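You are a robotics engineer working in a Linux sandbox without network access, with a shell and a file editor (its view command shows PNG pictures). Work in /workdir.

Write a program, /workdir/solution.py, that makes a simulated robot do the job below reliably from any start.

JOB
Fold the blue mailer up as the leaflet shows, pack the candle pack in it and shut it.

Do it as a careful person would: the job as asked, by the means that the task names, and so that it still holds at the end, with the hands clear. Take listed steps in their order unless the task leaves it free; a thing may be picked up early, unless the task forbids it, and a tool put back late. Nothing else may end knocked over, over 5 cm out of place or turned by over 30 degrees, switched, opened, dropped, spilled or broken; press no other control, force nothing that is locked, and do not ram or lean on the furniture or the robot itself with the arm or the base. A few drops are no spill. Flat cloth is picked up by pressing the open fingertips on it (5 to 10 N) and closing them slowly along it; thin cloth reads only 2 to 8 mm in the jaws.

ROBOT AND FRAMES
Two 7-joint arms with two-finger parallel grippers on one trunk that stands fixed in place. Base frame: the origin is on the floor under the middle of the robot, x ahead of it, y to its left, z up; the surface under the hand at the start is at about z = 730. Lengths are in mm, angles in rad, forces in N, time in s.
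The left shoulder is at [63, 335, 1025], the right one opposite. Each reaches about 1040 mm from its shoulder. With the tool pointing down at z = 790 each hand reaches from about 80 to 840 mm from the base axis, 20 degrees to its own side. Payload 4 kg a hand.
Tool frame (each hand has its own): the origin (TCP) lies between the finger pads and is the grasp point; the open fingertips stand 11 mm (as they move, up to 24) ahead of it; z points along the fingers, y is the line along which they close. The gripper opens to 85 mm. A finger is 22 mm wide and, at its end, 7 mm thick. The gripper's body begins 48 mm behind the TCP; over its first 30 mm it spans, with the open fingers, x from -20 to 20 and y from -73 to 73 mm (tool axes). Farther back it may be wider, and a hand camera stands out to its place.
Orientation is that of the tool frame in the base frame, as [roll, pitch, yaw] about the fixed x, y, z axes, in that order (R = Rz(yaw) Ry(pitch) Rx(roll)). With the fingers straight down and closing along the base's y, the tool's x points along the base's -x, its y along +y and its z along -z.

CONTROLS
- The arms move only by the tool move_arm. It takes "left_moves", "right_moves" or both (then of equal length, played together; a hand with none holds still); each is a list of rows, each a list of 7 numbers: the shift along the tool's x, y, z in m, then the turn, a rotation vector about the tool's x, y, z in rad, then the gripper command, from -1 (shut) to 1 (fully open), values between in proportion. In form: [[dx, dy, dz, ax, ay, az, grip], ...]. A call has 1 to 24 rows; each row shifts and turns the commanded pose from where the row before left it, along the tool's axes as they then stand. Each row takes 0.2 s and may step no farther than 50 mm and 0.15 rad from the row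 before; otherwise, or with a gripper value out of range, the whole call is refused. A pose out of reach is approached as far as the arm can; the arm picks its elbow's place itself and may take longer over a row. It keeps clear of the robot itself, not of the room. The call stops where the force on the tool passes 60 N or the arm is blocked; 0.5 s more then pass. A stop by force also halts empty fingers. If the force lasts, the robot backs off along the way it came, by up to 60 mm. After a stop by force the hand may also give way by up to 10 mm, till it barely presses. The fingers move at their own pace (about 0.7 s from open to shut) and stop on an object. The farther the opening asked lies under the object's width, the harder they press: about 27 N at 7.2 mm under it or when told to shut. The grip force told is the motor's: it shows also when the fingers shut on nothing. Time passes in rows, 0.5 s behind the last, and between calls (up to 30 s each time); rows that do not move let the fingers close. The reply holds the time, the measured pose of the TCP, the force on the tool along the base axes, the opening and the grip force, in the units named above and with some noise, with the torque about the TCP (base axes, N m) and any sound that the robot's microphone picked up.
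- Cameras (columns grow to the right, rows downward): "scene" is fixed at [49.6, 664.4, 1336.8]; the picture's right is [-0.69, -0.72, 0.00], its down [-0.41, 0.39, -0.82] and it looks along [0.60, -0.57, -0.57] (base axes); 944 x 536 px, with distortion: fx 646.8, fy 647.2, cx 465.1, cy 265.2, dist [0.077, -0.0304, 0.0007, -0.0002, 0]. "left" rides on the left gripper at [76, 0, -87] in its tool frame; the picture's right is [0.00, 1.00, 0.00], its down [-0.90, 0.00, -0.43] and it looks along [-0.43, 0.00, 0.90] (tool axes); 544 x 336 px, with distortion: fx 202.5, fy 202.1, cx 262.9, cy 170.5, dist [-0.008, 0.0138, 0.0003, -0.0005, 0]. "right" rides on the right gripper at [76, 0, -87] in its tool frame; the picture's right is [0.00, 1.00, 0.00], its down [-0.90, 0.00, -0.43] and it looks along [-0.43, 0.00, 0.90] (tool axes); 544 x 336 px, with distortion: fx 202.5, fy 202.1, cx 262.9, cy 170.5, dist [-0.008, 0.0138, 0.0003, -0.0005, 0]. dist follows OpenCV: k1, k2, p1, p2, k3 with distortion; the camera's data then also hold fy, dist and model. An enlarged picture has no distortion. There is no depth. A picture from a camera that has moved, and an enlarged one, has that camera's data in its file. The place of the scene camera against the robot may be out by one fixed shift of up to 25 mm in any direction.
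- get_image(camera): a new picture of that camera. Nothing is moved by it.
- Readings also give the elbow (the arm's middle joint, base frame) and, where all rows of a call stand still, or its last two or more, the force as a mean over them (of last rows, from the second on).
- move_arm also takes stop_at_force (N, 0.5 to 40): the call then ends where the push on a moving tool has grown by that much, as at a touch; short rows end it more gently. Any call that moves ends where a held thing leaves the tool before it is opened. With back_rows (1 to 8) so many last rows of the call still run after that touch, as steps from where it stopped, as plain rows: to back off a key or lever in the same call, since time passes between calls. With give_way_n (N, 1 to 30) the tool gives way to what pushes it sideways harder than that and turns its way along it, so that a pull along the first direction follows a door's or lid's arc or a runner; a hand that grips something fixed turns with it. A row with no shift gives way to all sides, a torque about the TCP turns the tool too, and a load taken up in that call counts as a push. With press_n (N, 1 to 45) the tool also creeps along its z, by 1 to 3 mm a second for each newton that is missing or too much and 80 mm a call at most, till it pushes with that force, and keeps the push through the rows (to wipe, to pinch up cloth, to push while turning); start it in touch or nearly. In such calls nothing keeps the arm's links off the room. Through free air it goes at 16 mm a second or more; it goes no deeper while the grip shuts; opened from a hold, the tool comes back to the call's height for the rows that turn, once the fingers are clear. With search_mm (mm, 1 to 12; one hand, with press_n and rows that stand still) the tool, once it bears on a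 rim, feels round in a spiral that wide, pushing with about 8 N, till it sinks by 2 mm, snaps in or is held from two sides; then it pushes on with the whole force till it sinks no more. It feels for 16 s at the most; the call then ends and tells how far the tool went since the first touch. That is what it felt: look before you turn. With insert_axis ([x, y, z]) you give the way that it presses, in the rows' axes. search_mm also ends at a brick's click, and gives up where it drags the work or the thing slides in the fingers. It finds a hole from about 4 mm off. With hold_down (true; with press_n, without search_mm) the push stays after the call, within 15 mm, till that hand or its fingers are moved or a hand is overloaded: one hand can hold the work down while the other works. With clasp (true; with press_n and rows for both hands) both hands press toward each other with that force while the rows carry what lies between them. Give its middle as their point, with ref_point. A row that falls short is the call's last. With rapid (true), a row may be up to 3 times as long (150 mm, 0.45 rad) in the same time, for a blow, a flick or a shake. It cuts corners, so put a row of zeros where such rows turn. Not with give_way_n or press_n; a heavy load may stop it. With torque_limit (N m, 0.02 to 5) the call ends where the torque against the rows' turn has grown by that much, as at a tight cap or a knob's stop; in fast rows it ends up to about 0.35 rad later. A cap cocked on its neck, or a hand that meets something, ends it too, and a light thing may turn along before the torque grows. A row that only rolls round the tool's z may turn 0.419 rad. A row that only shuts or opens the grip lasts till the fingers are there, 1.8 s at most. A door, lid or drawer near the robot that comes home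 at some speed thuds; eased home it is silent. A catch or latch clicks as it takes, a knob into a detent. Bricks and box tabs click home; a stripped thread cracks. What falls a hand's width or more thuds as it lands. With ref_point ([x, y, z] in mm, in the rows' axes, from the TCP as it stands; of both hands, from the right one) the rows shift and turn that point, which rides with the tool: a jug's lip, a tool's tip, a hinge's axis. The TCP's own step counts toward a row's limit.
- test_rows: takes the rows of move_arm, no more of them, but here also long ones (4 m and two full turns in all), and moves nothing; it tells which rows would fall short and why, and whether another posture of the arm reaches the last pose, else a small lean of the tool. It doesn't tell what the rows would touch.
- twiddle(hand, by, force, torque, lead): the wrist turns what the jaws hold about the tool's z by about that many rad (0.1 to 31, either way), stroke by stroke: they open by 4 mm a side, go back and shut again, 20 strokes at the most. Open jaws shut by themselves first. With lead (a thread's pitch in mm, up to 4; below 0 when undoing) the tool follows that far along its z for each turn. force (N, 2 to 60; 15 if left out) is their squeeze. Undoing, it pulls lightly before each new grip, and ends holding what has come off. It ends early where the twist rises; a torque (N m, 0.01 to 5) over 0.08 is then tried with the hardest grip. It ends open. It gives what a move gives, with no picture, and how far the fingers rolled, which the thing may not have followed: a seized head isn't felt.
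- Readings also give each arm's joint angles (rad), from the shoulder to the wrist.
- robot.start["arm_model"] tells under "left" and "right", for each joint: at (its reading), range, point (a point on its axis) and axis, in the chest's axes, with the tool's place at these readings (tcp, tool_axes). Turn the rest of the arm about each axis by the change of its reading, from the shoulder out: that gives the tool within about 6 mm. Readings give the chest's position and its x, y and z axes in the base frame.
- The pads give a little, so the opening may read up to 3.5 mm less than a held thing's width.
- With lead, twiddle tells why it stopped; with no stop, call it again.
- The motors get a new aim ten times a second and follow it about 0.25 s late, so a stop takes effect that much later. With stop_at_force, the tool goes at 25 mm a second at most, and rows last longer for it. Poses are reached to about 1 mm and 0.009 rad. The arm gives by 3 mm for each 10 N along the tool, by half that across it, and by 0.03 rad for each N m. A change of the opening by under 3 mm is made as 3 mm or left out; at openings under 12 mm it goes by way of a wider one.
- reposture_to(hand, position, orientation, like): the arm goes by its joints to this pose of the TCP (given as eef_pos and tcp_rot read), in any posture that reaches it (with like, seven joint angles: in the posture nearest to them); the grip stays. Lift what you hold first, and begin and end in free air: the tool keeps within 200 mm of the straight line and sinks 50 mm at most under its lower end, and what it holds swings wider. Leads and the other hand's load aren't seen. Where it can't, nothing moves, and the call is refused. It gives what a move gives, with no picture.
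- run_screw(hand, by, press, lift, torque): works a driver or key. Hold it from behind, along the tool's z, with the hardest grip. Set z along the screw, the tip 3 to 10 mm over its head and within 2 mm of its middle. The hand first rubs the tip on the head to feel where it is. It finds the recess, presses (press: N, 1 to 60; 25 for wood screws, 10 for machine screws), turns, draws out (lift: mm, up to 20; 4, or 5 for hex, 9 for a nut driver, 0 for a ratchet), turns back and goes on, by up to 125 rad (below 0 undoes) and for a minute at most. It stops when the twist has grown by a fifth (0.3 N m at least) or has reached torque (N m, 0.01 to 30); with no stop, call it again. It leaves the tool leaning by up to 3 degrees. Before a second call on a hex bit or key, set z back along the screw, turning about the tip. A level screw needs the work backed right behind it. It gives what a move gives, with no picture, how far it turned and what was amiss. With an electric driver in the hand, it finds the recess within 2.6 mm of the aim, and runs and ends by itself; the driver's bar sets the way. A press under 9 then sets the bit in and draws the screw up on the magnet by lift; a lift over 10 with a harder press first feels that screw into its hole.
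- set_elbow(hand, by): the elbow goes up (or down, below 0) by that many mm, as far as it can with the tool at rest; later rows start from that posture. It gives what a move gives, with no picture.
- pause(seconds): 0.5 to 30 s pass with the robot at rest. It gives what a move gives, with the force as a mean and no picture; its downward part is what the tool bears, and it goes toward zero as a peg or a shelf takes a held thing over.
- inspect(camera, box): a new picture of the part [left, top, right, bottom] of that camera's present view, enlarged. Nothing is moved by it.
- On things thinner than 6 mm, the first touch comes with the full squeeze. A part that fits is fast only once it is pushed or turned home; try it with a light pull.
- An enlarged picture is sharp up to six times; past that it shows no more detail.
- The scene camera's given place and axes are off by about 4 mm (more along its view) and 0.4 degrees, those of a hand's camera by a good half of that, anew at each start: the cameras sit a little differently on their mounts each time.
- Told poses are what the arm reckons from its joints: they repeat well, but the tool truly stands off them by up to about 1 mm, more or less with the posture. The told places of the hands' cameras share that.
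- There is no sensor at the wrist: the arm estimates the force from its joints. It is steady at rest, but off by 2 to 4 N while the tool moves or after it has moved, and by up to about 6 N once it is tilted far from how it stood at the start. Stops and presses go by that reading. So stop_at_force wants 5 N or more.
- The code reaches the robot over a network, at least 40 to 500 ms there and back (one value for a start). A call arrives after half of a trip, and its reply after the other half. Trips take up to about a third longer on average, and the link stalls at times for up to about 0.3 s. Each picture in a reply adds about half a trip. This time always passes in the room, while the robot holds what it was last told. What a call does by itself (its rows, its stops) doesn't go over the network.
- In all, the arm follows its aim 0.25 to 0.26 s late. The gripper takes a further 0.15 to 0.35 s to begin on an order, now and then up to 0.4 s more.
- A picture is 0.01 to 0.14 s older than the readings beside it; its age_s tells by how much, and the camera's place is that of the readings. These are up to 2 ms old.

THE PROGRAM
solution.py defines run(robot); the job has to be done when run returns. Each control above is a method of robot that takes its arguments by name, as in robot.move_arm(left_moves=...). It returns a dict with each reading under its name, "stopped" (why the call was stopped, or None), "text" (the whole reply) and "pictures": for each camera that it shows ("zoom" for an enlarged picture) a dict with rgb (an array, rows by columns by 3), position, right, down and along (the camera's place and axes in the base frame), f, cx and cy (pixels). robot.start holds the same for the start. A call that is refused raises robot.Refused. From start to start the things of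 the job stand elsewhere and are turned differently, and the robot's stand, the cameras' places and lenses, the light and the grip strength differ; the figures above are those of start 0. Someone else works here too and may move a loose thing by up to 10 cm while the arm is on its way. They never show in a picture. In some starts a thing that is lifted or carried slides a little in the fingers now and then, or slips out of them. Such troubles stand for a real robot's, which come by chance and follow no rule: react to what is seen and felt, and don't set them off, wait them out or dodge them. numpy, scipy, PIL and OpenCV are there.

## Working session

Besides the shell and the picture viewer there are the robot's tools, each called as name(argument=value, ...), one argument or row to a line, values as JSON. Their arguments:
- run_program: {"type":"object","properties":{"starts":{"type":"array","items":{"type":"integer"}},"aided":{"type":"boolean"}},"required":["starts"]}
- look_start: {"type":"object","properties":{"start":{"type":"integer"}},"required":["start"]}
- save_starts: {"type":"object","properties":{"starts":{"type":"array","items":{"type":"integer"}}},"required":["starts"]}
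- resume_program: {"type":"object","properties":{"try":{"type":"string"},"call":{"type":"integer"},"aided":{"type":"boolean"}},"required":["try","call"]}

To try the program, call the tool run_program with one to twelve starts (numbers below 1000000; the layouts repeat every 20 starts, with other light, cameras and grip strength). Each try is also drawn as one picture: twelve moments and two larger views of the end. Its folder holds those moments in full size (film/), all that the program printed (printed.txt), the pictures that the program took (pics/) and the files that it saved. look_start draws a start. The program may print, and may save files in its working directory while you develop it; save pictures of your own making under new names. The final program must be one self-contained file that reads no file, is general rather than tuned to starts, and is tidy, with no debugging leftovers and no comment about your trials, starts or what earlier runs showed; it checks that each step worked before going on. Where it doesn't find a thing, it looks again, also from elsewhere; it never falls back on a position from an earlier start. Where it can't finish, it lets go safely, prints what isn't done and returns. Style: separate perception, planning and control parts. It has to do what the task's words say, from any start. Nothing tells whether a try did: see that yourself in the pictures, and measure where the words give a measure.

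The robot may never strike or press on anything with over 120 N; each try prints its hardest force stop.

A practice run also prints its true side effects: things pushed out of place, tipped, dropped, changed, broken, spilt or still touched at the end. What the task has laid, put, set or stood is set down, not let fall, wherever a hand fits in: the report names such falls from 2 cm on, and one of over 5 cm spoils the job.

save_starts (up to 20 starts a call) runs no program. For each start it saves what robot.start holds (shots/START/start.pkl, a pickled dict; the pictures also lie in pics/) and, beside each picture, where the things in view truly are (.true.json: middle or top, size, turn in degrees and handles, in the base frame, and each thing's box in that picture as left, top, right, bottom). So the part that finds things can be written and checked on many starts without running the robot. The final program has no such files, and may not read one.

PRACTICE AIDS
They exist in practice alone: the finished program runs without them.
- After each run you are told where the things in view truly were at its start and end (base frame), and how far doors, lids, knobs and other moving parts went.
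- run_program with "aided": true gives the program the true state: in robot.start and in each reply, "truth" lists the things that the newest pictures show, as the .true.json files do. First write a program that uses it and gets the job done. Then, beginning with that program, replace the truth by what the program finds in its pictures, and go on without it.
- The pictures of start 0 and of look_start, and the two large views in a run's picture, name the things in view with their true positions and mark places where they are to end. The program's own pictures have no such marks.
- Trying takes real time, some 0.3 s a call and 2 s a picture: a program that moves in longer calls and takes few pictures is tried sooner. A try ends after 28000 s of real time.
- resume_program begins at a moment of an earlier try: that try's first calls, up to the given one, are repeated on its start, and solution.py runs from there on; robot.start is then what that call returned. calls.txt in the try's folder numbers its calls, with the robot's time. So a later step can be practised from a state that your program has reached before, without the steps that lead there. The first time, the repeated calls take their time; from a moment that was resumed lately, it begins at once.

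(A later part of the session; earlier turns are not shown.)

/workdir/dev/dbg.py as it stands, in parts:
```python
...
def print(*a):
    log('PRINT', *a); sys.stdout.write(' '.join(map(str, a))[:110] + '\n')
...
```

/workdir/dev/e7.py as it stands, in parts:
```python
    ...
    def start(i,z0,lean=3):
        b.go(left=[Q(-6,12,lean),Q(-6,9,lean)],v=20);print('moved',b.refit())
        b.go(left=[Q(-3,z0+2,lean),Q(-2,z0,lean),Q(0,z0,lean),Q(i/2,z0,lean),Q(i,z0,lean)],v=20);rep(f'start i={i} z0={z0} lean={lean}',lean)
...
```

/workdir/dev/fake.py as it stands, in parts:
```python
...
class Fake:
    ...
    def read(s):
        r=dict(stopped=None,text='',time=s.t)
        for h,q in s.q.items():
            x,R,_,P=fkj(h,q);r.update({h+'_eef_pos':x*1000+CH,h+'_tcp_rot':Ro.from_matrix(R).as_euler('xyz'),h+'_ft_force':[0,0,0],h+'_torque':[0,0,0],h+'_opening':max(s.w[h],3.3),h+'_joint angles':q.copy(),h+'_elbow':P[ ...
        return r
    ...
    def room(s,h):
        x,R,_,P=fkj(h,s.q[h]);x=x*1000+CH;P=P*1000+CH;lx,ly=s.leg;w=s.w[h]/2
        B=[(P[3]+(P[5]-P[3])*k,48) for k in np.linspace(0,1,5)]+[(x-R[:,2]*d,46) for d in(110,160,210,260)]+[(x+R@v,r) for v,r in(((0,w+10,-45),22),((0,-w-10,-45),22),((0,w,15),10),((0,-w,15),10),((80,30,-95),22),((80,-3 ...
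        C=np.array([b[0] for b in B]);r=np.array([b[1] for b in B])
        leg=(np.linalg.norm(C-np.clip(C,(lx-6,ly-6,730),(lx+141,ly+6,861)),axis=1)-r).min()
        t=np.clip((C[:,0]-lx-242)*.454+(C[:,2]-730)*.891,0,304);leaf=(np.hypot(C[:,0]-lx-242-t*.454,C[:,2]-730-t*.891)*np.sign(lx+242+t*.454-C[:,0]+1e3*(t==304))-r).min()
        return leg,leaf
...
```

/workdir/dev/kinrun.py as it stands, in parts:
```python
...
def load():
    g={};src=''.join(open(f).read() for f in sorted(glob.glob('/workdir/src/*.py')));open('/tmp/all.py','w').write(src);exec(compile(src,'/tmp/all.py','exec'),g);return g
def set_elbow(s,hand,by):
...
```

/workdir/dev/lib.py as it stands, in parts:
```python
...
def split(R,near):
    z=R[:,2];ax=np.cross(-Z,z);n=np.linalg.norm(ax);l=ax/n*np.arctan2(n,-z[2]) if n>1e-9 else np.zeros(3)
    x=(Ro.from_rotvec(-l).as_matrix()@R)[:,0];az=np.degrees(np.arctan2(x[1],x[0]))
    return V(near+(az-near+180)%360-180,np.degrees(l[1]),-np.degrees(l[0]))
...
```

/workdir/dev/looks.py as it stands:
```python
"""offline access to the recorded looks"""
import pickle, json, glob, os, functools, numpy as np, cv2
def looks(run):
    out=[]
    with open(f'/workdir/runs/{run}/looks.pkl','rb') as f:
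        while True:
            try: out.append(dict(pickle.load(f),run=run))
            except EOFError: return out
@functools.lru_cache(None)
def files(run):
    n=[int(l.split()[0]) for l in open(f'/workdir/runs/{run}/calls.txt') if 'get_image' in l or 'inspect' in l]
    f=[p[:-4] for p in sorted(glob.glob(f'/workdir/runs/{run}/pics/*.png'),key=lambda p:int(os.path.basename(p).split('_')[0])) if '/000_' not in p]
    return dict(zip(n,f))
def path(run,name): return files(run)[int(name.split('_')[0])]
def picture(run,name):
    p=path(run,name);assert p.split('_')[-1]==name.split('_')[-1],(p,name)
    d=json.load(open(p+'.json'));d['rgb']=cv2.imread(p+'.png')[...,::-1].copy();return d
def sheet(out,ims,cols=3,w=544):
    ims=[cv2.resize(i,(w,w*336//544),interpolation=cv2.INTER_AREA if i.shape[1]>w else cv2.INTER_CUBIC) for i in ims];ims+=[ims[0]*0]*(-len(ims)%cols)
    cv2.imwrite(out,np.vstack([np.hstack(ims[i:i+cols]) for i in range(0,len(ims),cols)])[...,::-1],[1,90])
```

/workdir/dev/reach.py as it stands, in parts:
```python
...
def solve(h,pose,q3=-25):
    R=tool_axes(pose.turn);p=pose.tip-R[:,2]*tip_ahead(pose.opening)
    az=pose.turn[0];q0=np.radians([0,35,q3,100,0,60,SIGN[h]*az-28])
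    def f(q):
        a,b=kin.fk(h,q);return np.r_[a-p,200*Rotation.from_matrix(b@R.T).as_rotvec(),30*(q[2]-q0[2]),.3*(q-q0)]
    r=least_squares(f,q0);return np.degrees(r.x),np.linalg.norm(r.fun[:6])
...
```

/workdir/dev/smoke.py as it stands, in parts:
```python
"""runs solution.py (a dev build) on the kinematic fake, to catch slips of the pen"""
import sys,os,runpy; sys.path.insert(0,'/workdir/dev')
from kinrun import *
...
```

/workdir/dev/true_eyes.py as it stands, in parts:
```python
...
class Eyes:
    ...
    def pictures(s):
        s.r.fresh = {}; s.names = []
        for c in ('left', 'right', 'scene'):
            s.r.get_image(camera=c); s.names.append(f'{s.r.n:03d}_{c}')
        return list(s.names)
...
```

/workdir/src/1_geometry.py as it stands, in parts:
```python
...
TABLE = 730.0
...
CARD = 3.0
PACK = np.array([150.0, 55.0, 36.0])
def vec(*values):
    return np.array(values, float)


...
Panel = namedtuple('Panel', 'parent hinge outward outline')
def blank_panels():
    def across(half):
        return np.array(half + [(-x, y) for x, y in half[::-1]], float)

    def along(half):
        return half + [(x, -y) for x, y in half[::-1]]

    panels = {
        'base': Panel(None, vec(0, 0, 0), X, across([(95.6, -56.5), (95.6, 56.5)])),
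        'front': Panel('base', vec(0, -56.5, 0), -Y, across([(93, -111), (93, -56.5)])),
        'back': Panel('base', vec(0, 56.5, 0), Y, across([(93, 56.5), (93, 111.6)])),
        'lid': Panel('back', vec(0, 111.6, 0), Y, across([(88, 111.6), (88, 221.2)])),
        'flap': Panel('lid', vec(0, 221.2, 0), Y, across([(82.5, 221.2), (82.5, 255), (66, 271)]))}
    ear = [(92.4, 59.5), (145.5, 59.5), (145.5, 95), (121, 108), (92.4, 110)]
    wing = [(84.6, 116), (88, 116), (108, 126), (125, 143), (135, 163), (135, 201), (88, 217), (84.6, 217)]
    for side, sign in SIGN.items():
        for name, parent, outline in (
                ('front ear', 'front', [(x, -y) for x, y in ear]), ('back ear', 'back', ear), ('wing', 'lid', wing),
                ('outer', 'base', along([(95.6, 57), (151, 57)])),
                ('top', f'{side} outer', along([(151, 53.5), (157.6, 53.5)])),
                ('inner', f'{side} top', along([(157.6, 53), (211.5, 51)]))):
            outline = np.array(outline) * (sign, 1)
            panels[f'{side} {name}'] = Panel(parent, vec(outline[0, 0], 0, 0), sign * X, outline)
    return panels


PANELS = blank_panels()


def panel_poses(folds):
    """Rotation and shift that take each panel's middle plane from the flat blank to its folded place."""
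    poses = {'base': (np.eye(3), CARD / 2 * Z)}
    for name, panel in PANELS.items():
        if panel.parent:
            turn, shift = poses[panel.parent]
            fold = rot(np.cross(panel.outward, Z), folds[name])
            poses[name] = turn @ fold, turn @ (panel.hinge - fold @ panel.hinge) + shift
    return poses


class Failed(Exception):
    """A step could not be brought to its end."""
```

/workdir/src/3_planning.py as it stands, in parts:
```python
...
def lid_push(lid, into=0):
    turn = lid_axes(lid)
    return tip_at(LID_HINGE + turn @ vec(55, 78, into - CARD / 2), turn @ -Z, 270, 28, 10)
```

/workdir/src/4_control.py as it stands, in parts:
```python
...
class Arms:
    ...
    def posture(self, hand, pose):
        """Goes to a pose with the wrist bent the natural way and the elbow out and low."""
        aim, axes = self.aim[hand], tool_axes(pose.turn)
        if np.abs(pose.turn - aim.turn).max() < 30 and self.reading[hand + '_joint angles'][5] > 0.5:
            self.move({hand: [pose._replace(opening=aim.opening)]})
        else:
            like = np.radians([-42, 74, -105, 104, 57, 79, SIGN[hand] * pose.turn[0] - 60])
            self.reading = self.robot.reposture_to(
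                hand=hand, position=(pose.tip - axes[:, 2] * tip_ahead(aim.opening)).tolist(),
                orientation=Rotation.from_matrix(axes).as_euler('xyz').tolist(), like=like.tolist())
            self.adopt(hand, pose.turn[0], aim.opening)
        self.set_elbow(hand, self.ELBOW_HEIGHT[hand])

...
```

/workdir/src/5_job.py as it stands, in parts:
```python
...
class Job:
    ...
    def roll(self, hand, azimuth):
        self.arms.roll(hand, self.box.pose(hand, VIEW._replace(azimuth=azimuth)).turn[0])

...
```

View /tmp/a.jpg

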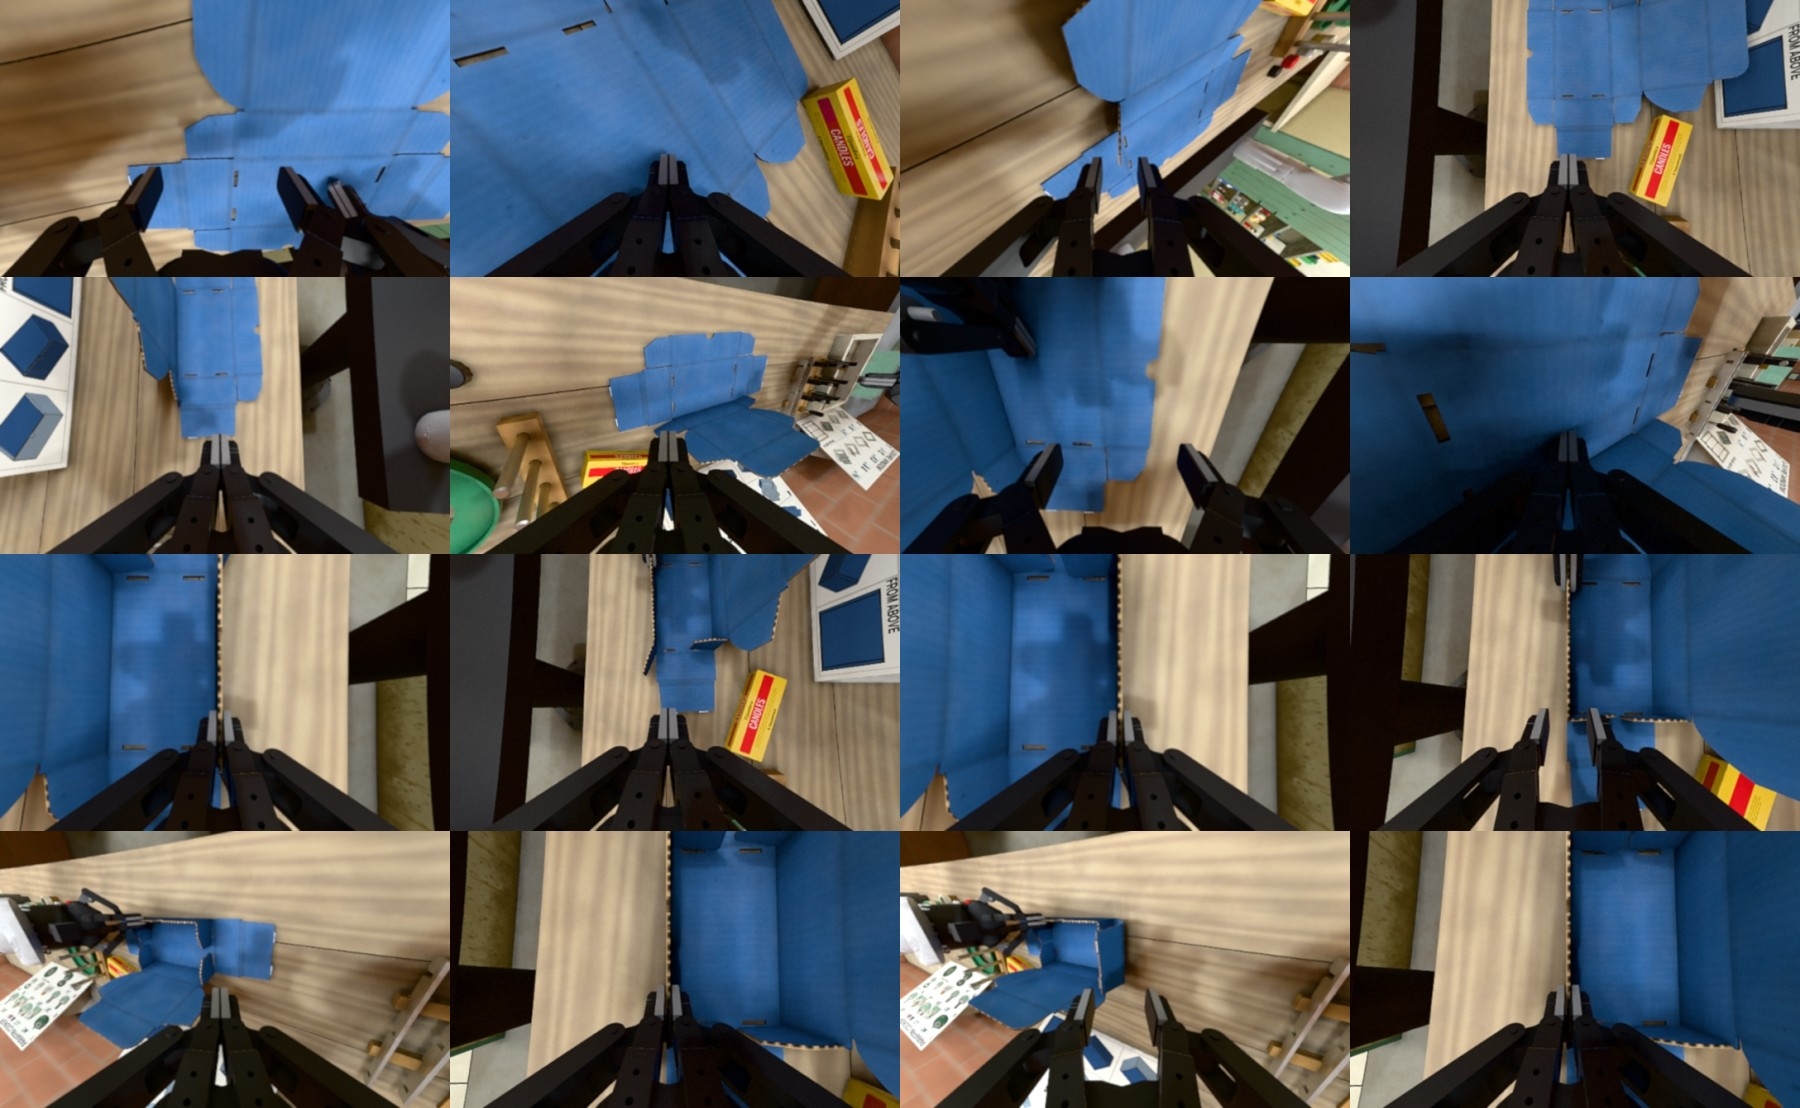

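View /tmp/b.jpg

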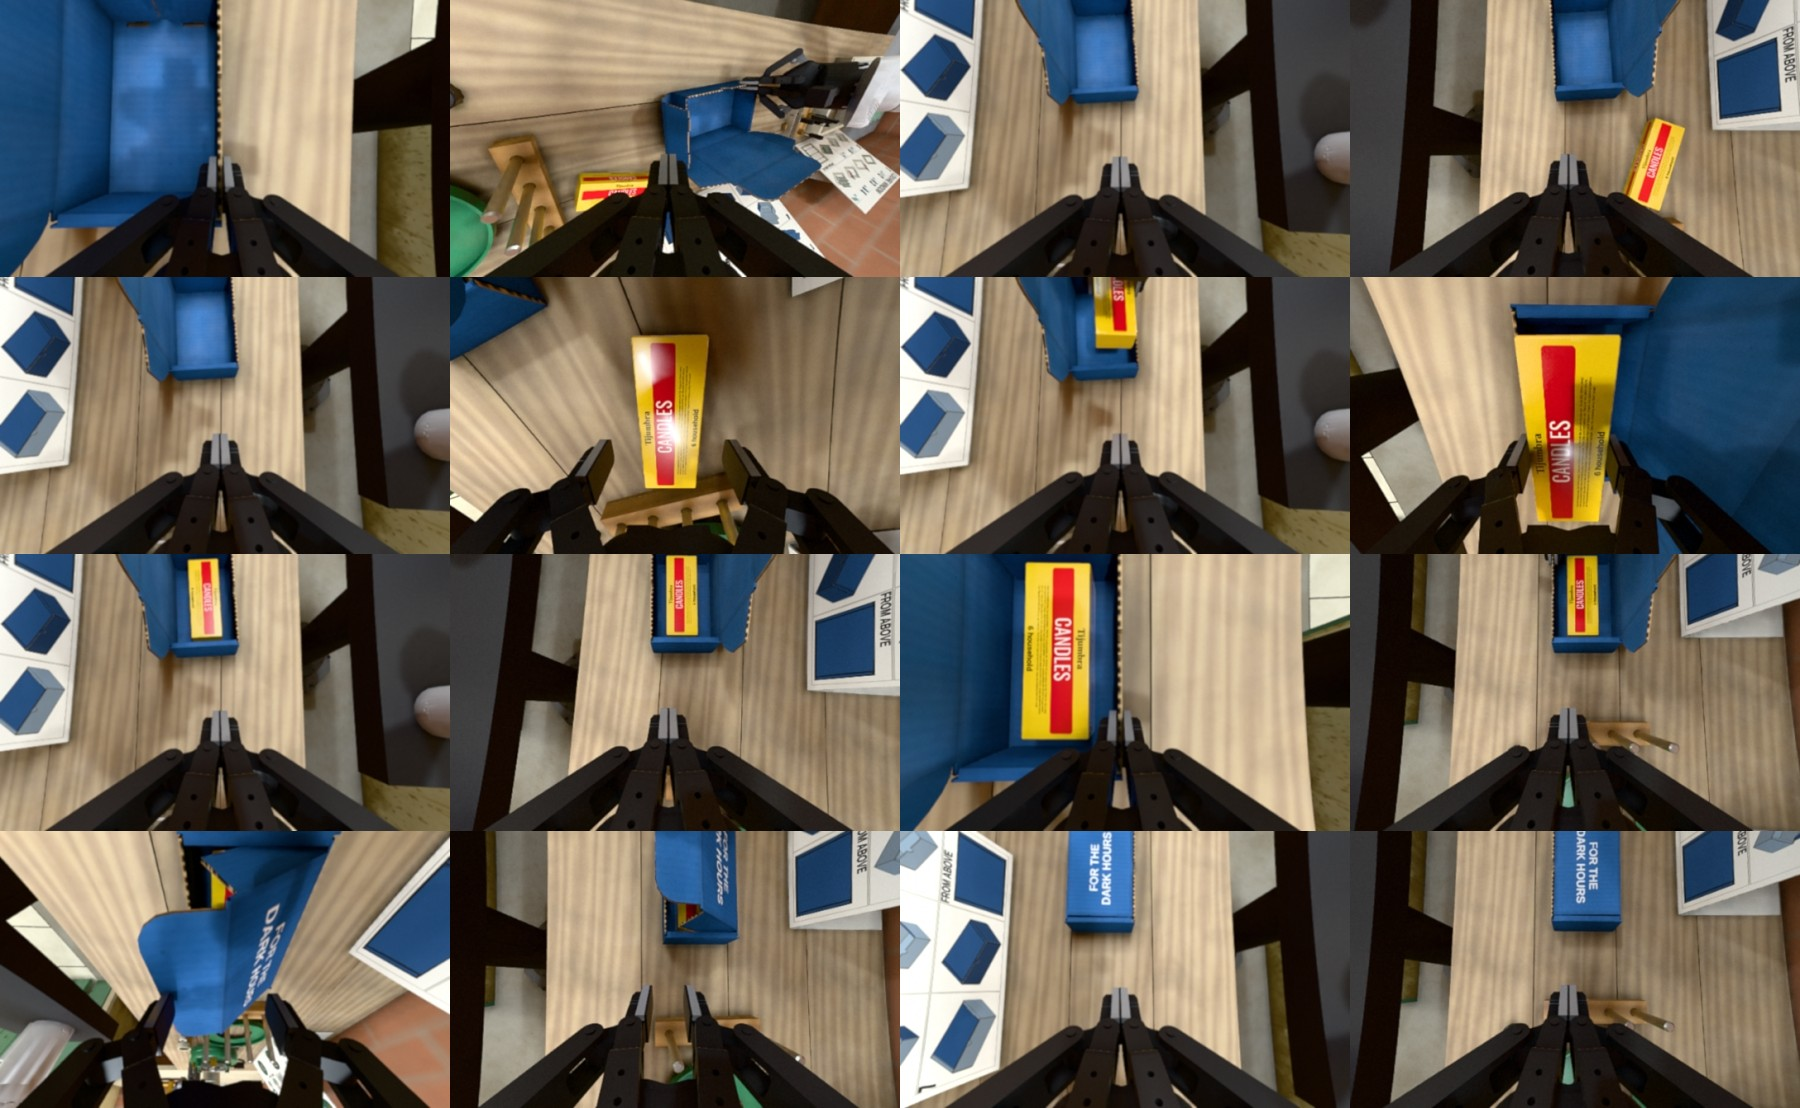

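```bash
cd /workdir
python3 - <<'E'
import sys; sys.path.insert(0,'dev')
from looks import *
ims=[]
for s,i,c,box in ((200,5,0,(130,90,266,174)),(202,14,1,(190,110,326,194)),(203,21,0,(160,80,296,164)),(207,29,1,(220,50,356,134)),(212,38,0,(180,0,316,84)),(218,42,1,(200,50,336,134))):
    L=looks(f'043_start{s}');i=min(i,len(L)-1);p=picture(f'043_start{s}',L[i]['pics'][c]);ims.append(p['rgb'][box[1]:box[3],box[0]:box[2]]);print(s,p['f'],p['fy'],p['cx'],p['cy'],p['dist'])
for s in (201,202,203,207,212,218,219):
    L=looks(f'043_start{s}');ims.append(picture(f'043_start{s}',L[0]['pics'][1])['rgb'])
sheet('/tmp/a.jpg',ims[:12])
import re
for n in (0,1,2,3,4,5,6,24,44,64):
    p=pickle.load(open(f'shots/{n}/start.pkl','rb'))['pictures'];print(n,[(p[c]['f'],p[c]['cx'],p[c]['cy'],p[c]['dist'][:2].tolist(),p[c]['rgb'].shape[1]) for c in ('left','right')])
E
```

```text
200 202.5 202.1 262.9 170.5 [-0.008, 0.0138, 0.0003, -0.0005, 0]
202 202.5 202.1 262.9 170.5 [-0.008, 0.0138, 0.0003, -0.0005, 0]
203 202.5 202.1 262.9 170.5 [-0.008, 0.0138, 0.0003, -0.0005, 0]
207 202.5 202.1 262.9 170.5 [-0.008, 0.0138, 0.0003, -0.0005, 0]
212 202.5 202.1 262.9 170.5 [-0.008, 0.0138, 0.0003, -0.0005, 0]
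218 202.5 202.1 262.9 170.5 [-0.008, 0.0138, 0.0003, -0.0005, 0]
0 [(202.5, 262.9, 170.5, [-0.008, 0.0138], 544), (202.5, 262.9, 170.5, [-0.008, 0.0138], 544)]
1 [(202.5, 262.9, 170.5, [-0.008, 0.0138], 544), (202.5, 262.9, 170.5, [-0.008, 0.0138], 544)]
2 [(202.5, 262.9, 170.5, [-0.008, 0.0138], 544), (202.5, 262.9, 170.5, [-0.008, 0.0138], 544)]
3 [(202.5, 262.9, 170.5, [-0.008, 0.0138], 544), (202.5, 262.9, 170.5, [-0.008, 0.0138], 544)]
4 [(202.5, 262.9, 170.5, [-0.008, 0.0138], 544), (202.5, 262.9, 170.5, [-0.008, 0.0138], 544)]
5 [(202.5, 262.9, 170.5, [-0.008, 0.0138], 544), (202.5, 262.9, 170.5, [-0.008, 0.0138], 544)]
6 [(202.5, 262.9, 170.5, [-0.008, 0.0138], 544), (202.5, 262.9, 170.5, [-0.008, 0.0138], 544)]
24 [(202.5, 262.9, 170.5, [-0.008, 0.0138], 544), (202.5, 262.9, 170.5, [-0.008, 0.0138], 544)]
44 [(202.5, 262.9, 170.5, [-0.008, 0.0138], 544), (202.5, 262.9, 170.5, [-0.008, 0.0138], 544)]
64 [(202.5, 262.9, 170.5, [-0.008, 0.0138], 544), (202.5, 262.9, 170.5, [-0.008, 0.0138], 544)]
```

View /tmp/a.jpg

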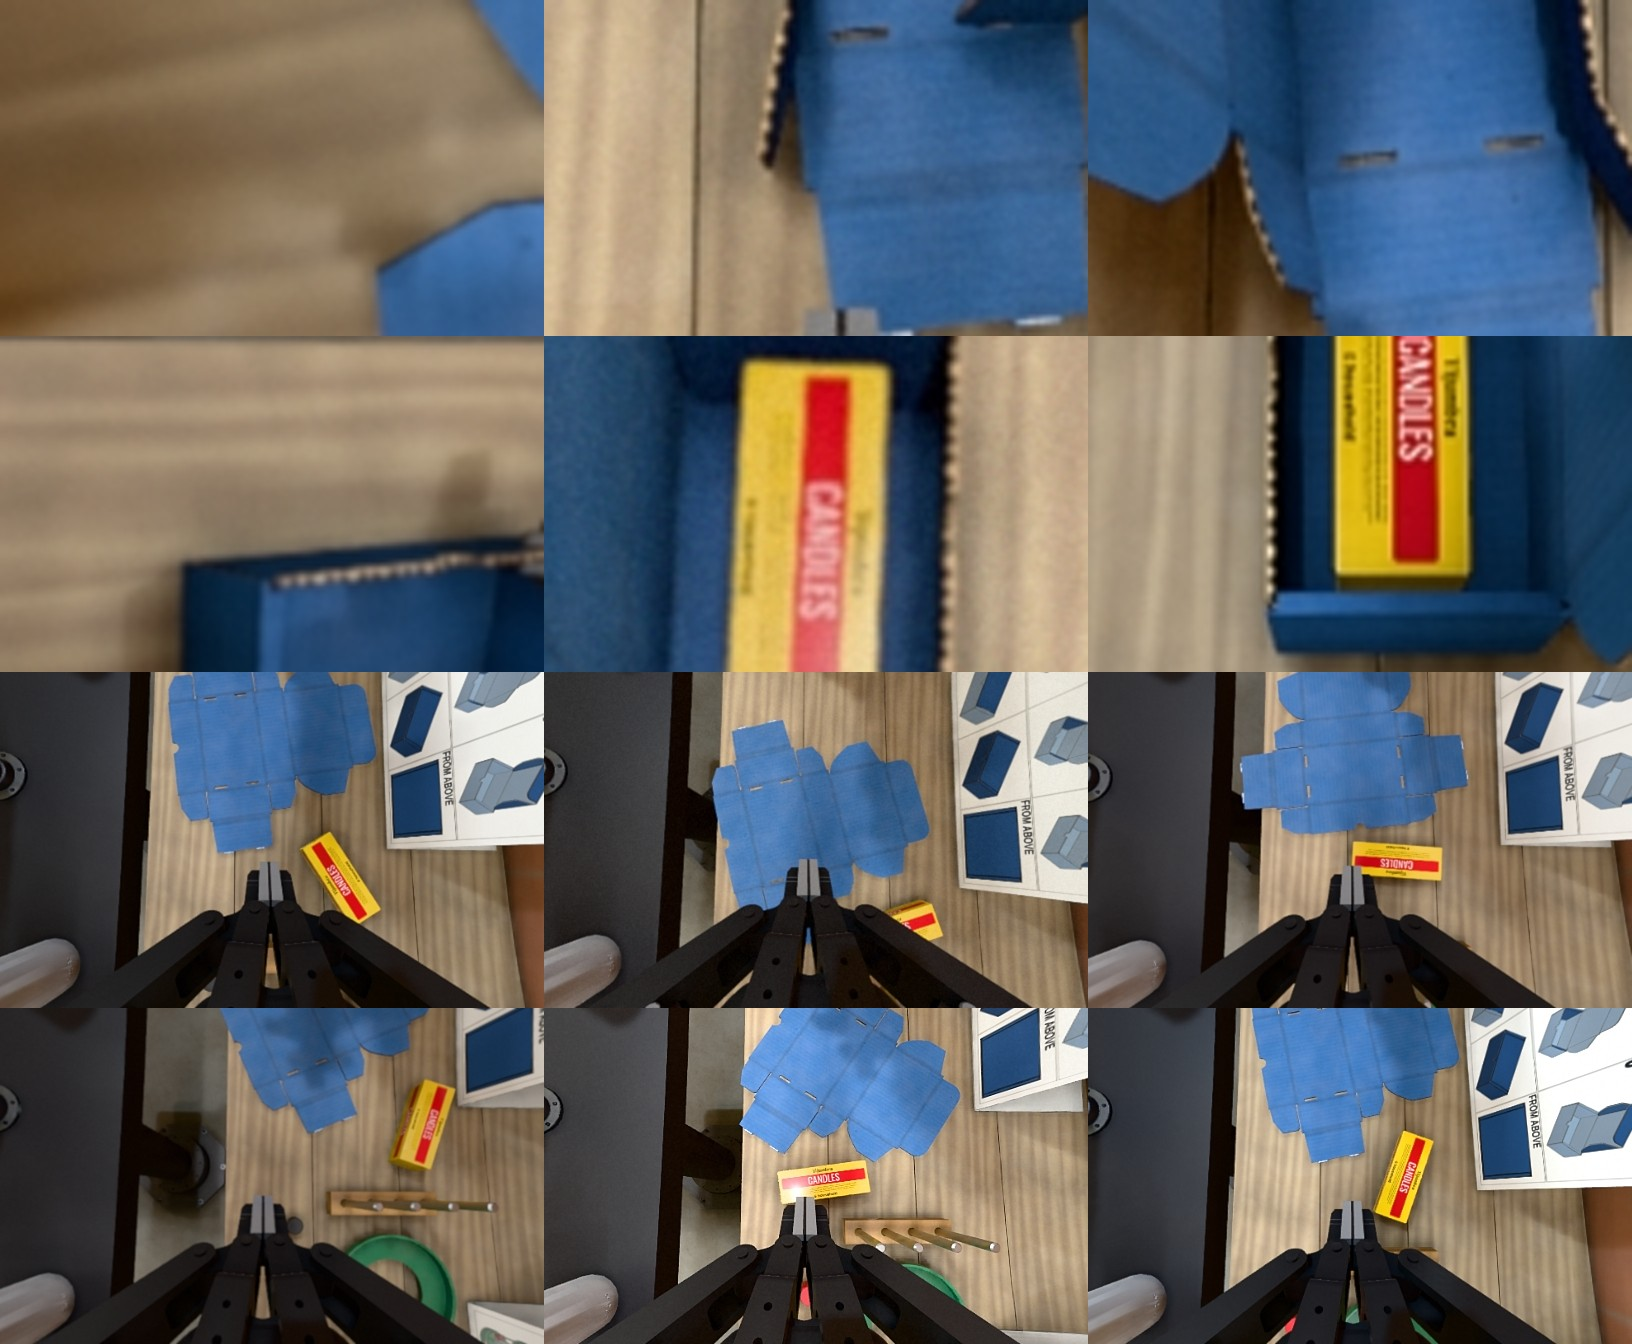

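```bash
cd /workdir && python3 - <<'E'
s=open('src/1_geometry.py').read()
a=s.index('def panel_poses'); b=s.index('class Failed')
s=s[:a]+s[b:]
s=s.replace("""PANELS = blank_panels()
""","""def pack_panels():
    x, y, z = PACK / (2, 2, 1)
    panels = {'base': Panel(None, vec(0, 0, 0), Y, np.array([(x, -y), (x, y), (-x, y), (-x, -y)]))}
    for sign in (-1, 1):
        for name, outward, outline in (('end', X, [(x, -y), (x + z, -y), (x + z, y), (x, y)]),
                                       ('side', Y, [(x, y), (x, y + z), (-x, y + z), (-x, y)])):
            outline = sign * np.array(outline)
            panels[f'{name} {sign}'] = Panel('base', vec(*outline[0], 0), sign * outward, outline)
    return panels


PANELS = blank_panels()
""").replace("'base': Panel(None, vec(0, 0, 0), X, across","'base': Panel(None, vec(0, 0, 0), Y, across")
open('src/1_geometry.py','w').write(s)
E
cat > src/2_perception.py <<'E'
# ================================================================ perception: a model of panels fitted to pictures

# A state holds x, y, yaw and height of a thing, its folds, and the errors of the two cameras' mounts.
PLACE, HEIGHT, FOLDS = slice(0, 3), 3, slice(4, -12)
MOUNT = {'left': slice(-12, -6), 'right': slice(-6, None)}
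Edges = namedtuple('Edges', 'index pixel normal shift line')


def unit(vectors):
    return vectors / np.maximum(np.linalg.norm(vectors, axis=-1, keepdims=True), 1e-9)


def dot(a, b):
    return (a * b).sum(-1)


def sample(image, pixels):
    return cv2.remap(image, pixels.astype(np.float32), None, cv2.INTER_LINEAR)


class View:
    """A hand camera's picture without distortion. For each colour it has an image of its strength and one that
    holds 1 on that colour, -1 on what may lie behind it and 0 on what may hide it."""

    def __init__(self, hand, picture):
        self.hand, self.eye = hand, np.array(picture['position'], float)
        self.axes = np.array([picture[axis] for axis in ('right', 'down', 'along')], float)
        self.focus, self.centre = vec(picture['f'], picture['fy']), vec(picture['cx'], picture['cy'])
        lens = np.vstack([np.column_stack([np.diag(self.focus), self.centre]), Z])
        rgb = cv2.undistort(picture['rgb'], lens, np.array(picture['dist'], float))
        self.rgb = cv2.GaussianBlur(rgb.astype(np.float32), (0, 0), 0.7)
        red, green, blue = np.moveaxis(self.rgb, 2, 0)
        tint = (blue - red) / (blue + red + 20)
        is_blue, is_yellow, lit = tint > 0.2, (tint < -0.52) & (red > 90), red > 55
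        self.strength = {'blue': blue - red, 'yellow': red - blue}
        self.kind = {'blue': np.where(is_blue, 1, -1.0 * (lit & ~is_yellow)).astype(np.float32),
                     'yellow': np.where(is_yellow, 1, -1.0 * (lit | is_blue)).astype(np.float32)}

    def project(self, points, states):
        mount = states[..., None, MOUNT[self.hand]]
        local = (points - self.eye) @ self.axes.T
        local = local - mount[..., :3] - np.cross(np.radians(mount[..., 3:]), local)
        return self.focus * local[..., :2] / np.maximum(local[..., 2:], 5) + self.centre


class Model:
    """A thing of hinged flat panels with one colour. Its cut edges have another."""

    def __init__(self, panels, thickness, colour):
        self.panels, self.thickness, self.colour = panels, thickness, colour
        self.axes = np.array([np.cross(panel.outward, Z) for panel in panels.values()])
        self.map = np.full((600, 600), -1, np.int32)
        points, outward, owner = [], [], []
        for index, panel in enumerate(panels.values()):
            cv2.fillPoly(self.map, [np.int32((panel.outline + 300) * 16)], index, shift=4)
            corners = np.pad(panel.outline, ((0, 0), (0, 1)))
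            for a, b in zip(corners, np.roll(corners, -1, 0)):
                count = int(np.linalg.norm(b - a) // 6 + 1)
                normal = unit(np.cross(b - a, Z))
                points += [a + (b - a) * (k + 0.5) / count for k in range(count)]
                outward += [normal * np.sign(normal @ (a - corners.mean(0)))] * count
                owner += [index] * count
        self.points, self.outward, self.owner = np.array(points), np.array(outward), np.array(owner)
        self.cut = self.panel_at(self.points + 1.5 * self.outward) < 0

    def state(self, place, height, folds, mounts):
        return np.r_[place, height, [folds[name] for name in self.panels], mounts].astype(float)

    def panel_at(self, points):
        column, row = np.moveaxis(np.clip(np.rint(points[..., :2]) + 300, 0, 599).astype(int), -1, 0)
        return self.map[row, column]

    def poses(self, states):
        """For each state and panel, the rotation and the shift that take it from the flat blank to the room."""
        folds = Rotation.from_rotvec((np.radians(states[:, FOLDS, None]) * self.axes).reshape(-1, 3))
        folds = folds.as_matrix().reshape(len(states), -1, 3, 3)
        poses = {None: (Rotation.from_rotvec(np.radians(states[:, 2:3]) * Z).as_matrix(),
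                        states[:, [0, 1, HEIGHT]] + TABLE * Z)}
        for index, (name, panel) in enumerate(self.panels.items()):
            turn, shift = poses[panel.parent]
            folded = turn @ folds[:, index]
            poses[name] = folded, shift + (turn - folded) @ panel.hinge
        return [np.stack(part, 1) for part in zip(*(poses[name] for name in self.panels))]

    def outlines(self, states, index=slice(None)):
        turns, shifts = self.poses(states)
        owner = self.owner[index]
        return np.einsum('snij,nj->sni', turns[:, owner], self.points[index]) + shifts[:, owner]

    def overlap(self, views, states):
        """For each state, how many pixels of the thing's colour its silhouette covers, less those of the background."""
        scores = np.zeros(len(states))
        starts = np.flatnonzero(np.diff(self.owner[::2])) + 1
        for view in views:
            kind = cv2.resize(view.kind[self.colour], None, fx=0.25, fy=0.25, interpolation=cv2.INTER_AREA)
            for first in range(0, len(states), 200):
                batch = states[first:first + 200]
                pixels = view.project(self.outlines(batch, slice(None, None, 2)), batch)
                for k, outline in enumerate(np.int32(np.clip(4 * (pixels - 1.5), -2e4, 2e4))):
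                    mask = np.zeros(kind.shape, np.uint8)
                    for polygon in np.split(outline, starts):
                        cv2.fillPoly(mask, [polygon], 1, shift=4)
                    scores[first + k] += 16 * kind[mask > 0].sum()
        return scores

    def edges(self, view, state):
        """The outline points that should show as a step from the thing's colour (against the normal) to the
        background, or as the thin line of a cut edge before other panels; `shift` is where on the normal."""
        (turns,), (shifts,) = self.poses(state[None])
        eyes = np.einsum('pij,pi->pj', turns, view.eye - shifts)[:, None]

        def first_hit(points):
            rays = unit(points - view.eye) @ turns
            reach = -eyes[..., 2] / np.where(np.abs(rays[..., 2]) < 1e-9, 1e-9, rays[..., 2])
            hit = self.panel_at(eyes + reach[..., None] * rays) == np.arange(len(turns))[:, None]
            return np.where(hit & (reach > 0), reach, np.inf).min(0)

        turn = turns[self.owner]
        points = np.einsum('nij,nj->ni', turn, self.points) + shifts[self.owner]
        outward, face = np.einsum('nij,nj->ni', turn, self.outward), turn[..., 2]
        sight, tangent = points - view.eye, np.cross(outward, face)
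        across = unit(np.cross(sight, tangent))
        pixel = view.project(points, state)
        along = view.project(points + tangent, state) - pixel
        aside = view.project(points + across, state) - pixel
        normal = unit(aside - unit(along) * dot(aside, unit(along))[:, None])
        scale = np.maximum(dot(aside, normal), 1e-3)
        half = self.thickness / 2 * np.where(self.cut, np.abs(dot(face, across)), 1)
        probe = across * (half + 3 / scale)[:, None]
        depth = np.linalg.norm(sight, axis=1)
        before, behind = first_hit(points - probe) - depth, first_hit(points + probe) - depth
        strip = self.cut & (dot(outward, sight) < 0)
        step = np.isfinite(before) != np.isfinite(behind)
        line = strip & np.isfinite(before + behind) & (np.maximum(before, behind) > 8) & (half * scale > 0.5)
        shown = (step | line) & (first_hit(points) > depth - 5) & (sight @ view.axes[2] > 30)
        shown &= (pixel > 5).all(1) & (pixel < vec(*view.rgb.shape[1::-1]) - 6).all(1)
        shown &= np.linalg.norm(along, axis=1) > 0.35 * scale
        normal *= np.where(np.isfinite(before), 1, -1)[:, None]
        shift = np.where(line, 0, np.where(strip, -1, 1) * half * scale)
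        return Edges(np.flatnonzero(shown), pixel[shown], normal[shown], shift[shown], line[shown])

    def measure(self, view, edges, reach):
        """Looks for each edge within `reach` pixels along its normal. Gives how far out it lies (nan if it isn't
        there) and whether it could have been seen."""
        offsets = np.arange(-reach - 4, reach + 5)
        pixels = edges.pixel[:, None] + edges.normal[:, None] * (offsets + edges.shift[:, None])[..., None]
        strength, kind = (sample(images[self.colour], pixels) for images in (view.strength, view.kind))

        def at(values, by):
            return values[:, 4 + by:len(offsets) - 4 + by]

        def response(by):
            step = at(strength, by - 1) - at(strength, by + 1)
            line = np.minimum(at(strength, by - 3), at(strength, by + 3)) - at(strength, by)
            return np.where(edges.line[:, None], line, step)

        low, mid, high = response(-1), response(0), response(1)
        beyond = np.where(edges.line[:, None], at(kind, 4), -np.minimum(at(kind, 3), at(kind, 4)))
        peak = (mid >= low) & (mid > high) & (mid > 10) & (at(kind, -3) > 0.5) & (beyond > 0.5)
        where = offsets[4:-4] + np.clip((high - low) / np.maximum(4 * mid - 2 * low - 2 * high, 1e-3), -0.5, 0.5)
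        best = np.argmax(peak * mid / (1 + (2 * where / reach) ** 2), axis=1)
        rows = np.arange(len(best))
        clear = (np.abs(kind[:, [reach, reach + 8]]) > 0.5).all(1)
        return np.where(peak[rows, best], where[rows, best], np.nan), clear

    def fit(self, views, state, spread, reaches=(10, 6, 4, 3, 2, 2)):
        """Moves a state, whose parts are known to within `spread`, until its edges lie on those in the pictures.
        Gives it with the share of the edges that were found."""
        prior = state
        for reach in reaches:
            varied = state + 0.1 * np.eye(len(state) + 1, len(state), -1)
            slopes, misses, expected = [np.zeros((0, len(state)))], [np.zeros(0)], 1
            for view in views:
                edges = self.edges(view, state)
                if len(edges.index):
                    miss, clear = self.measure(view, edges, reach)
                    found = np.isfinite(miss)
                    pixels = view.project(self.outlines(varied, edges.index[found]), varied)
                    slopes.append(dot(pixels[1:] - pixels[0], edges.normal[found]).T / 0.1)
                    misses.append(miss[found])
                    expected += (clear | found).sum()
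            slopes, misses, step = np.vstack(slopes), np.concatenate(misses), np.zeros(len(state))
            for tolerance in np.geomspace(reach, 0.3 + reach / 6, 5):
                weighted = slopes.T / (1 + ((misses - slopes @ step) / tolerance) ** 2) ** 2 / 3
                step = np.linalg.solve(weighted @ slopes + np.diag(spread ** -2.0),
                                       weighted @ misses + (prior - state) / spread ** 2)
            state = state + step
        return state, (np.abs(misses - slopes @ step) < 1.2).sum() / expected


E
cat > dev/pe.py <<'E'
"""offline perception bench"""
import sys,os,time; os.environ['OMP_NUM_THREADS']='1'; os.environ['OPENBLAS_NUM_THREADS']='1'
sys.path.insert(0,'/workdir/dev')
from looks import *
exec(compile(''.join(open(f).read() for f in sorted(glob.glob('/workdir/src/*.py'))),'all','exec'))
cv2.setNumThreads(1)
np.set_printoptions(precision=1,suppress=True,linewidth=180)
RUNS=[f'043_start{s}' for s in (200,201,202,203,207,212,218,219)]
def views(l): return [View(n.split('_')[1],picture(l['run'],n)) for n in l['pics'] if 'scene' not in n]
def draw(M,v,state,k=1,reach=3):
    im=cv2.resize(np.uint8(np.clip(v.rgb,0,255)),None,fx=k,fy=k,interpolation=cv2.INTER_CUBIC);e=M.edges(v,state)
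    if not len(e.index): return im
    m,c=M.measure(v,e,reach)
    for p,n,s,l,d,cl in zip(e.pixel,e.normal,e.shift,e.line,m,c):
        q=(p+n*s+.5)*k-.5
        cv2.circle(im,tuple(np.int32(q*16)),12*k//2+8,((0,255,255) if l else (0,255,0)) if abs(d)<1.2 else (255,160,0) if np.isfinite(d) else (255,0,255) if cl else (160,160,160),-1,cv2.LINE_AA,4)
    return im
E
cat > /tmp/t1.py <<'E'
from pe import *
M=Model(PANELS,CARD,'blue');print(len(M.points))
res=[]
for run in RUNS:
    L=looks(run);l=L[1];V=views(l)+views(L[0]);t=time.time()
    s0=M.state(l['box'],1.5,dict.fromkeys(PANELS,0),np.zeros(12))
    sp=np.r_[20,20,10,.01,[.01]*17,([2]*3+[.25]*3)*2]
    s,q=M.fit(V,s0,sp);print(run,s[:3]-s0[:3],s[-12:]*([1,1,1,10,10,10]*2),round(q,2),round(time.time()-t,2))
    for v in V:
        e=M.edges(v,s);m,c=M.measure(v,e,4)
        sc=v.focus[0]/((M.outlines(s[None],e.index)[0]-v.eye)@v.axes[2])
        res+=[(i,d/k) for i,d,k in zip(e.index,m,sc) if np.isfinite(d)]
res=np.array(res)
for i in np.unique(res[:,0]).astype(int):
    if M.points[i,0]>=0:
        j=np.argmin(np.linalg.norm(M.points-M.points[i]*(-1,1,1),axis=1))
        print('(%.0f,%.0f)%.1f/%.1f'%(*M.points[i,:2],np.median(res[res[:,0]==i,1]),np.median(res[res[:,0]==j,1]) if (res[:,0]==j).any() else 9),end=' ')
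sheet('/tmp/a.jpg',[draw(M,v,s,2) for v in V[:4]],2,900)
E
PYTHONPATH=dev python3 /tmp/t1.py
```

```text
Traceback (most recent call last):
  File "/tmp/t1.py", line 1, in <module>
    from pe import *
  File "/workdir/dev/pe.py", line 4, in <module>
    from looks import *
  File "/workdir/dev/looks.py", line 2, in <module>
    import pickle, json, glob, os, functools, numpy as np, cv2
ModuleNotFoundError: No module named 'cv2'
```

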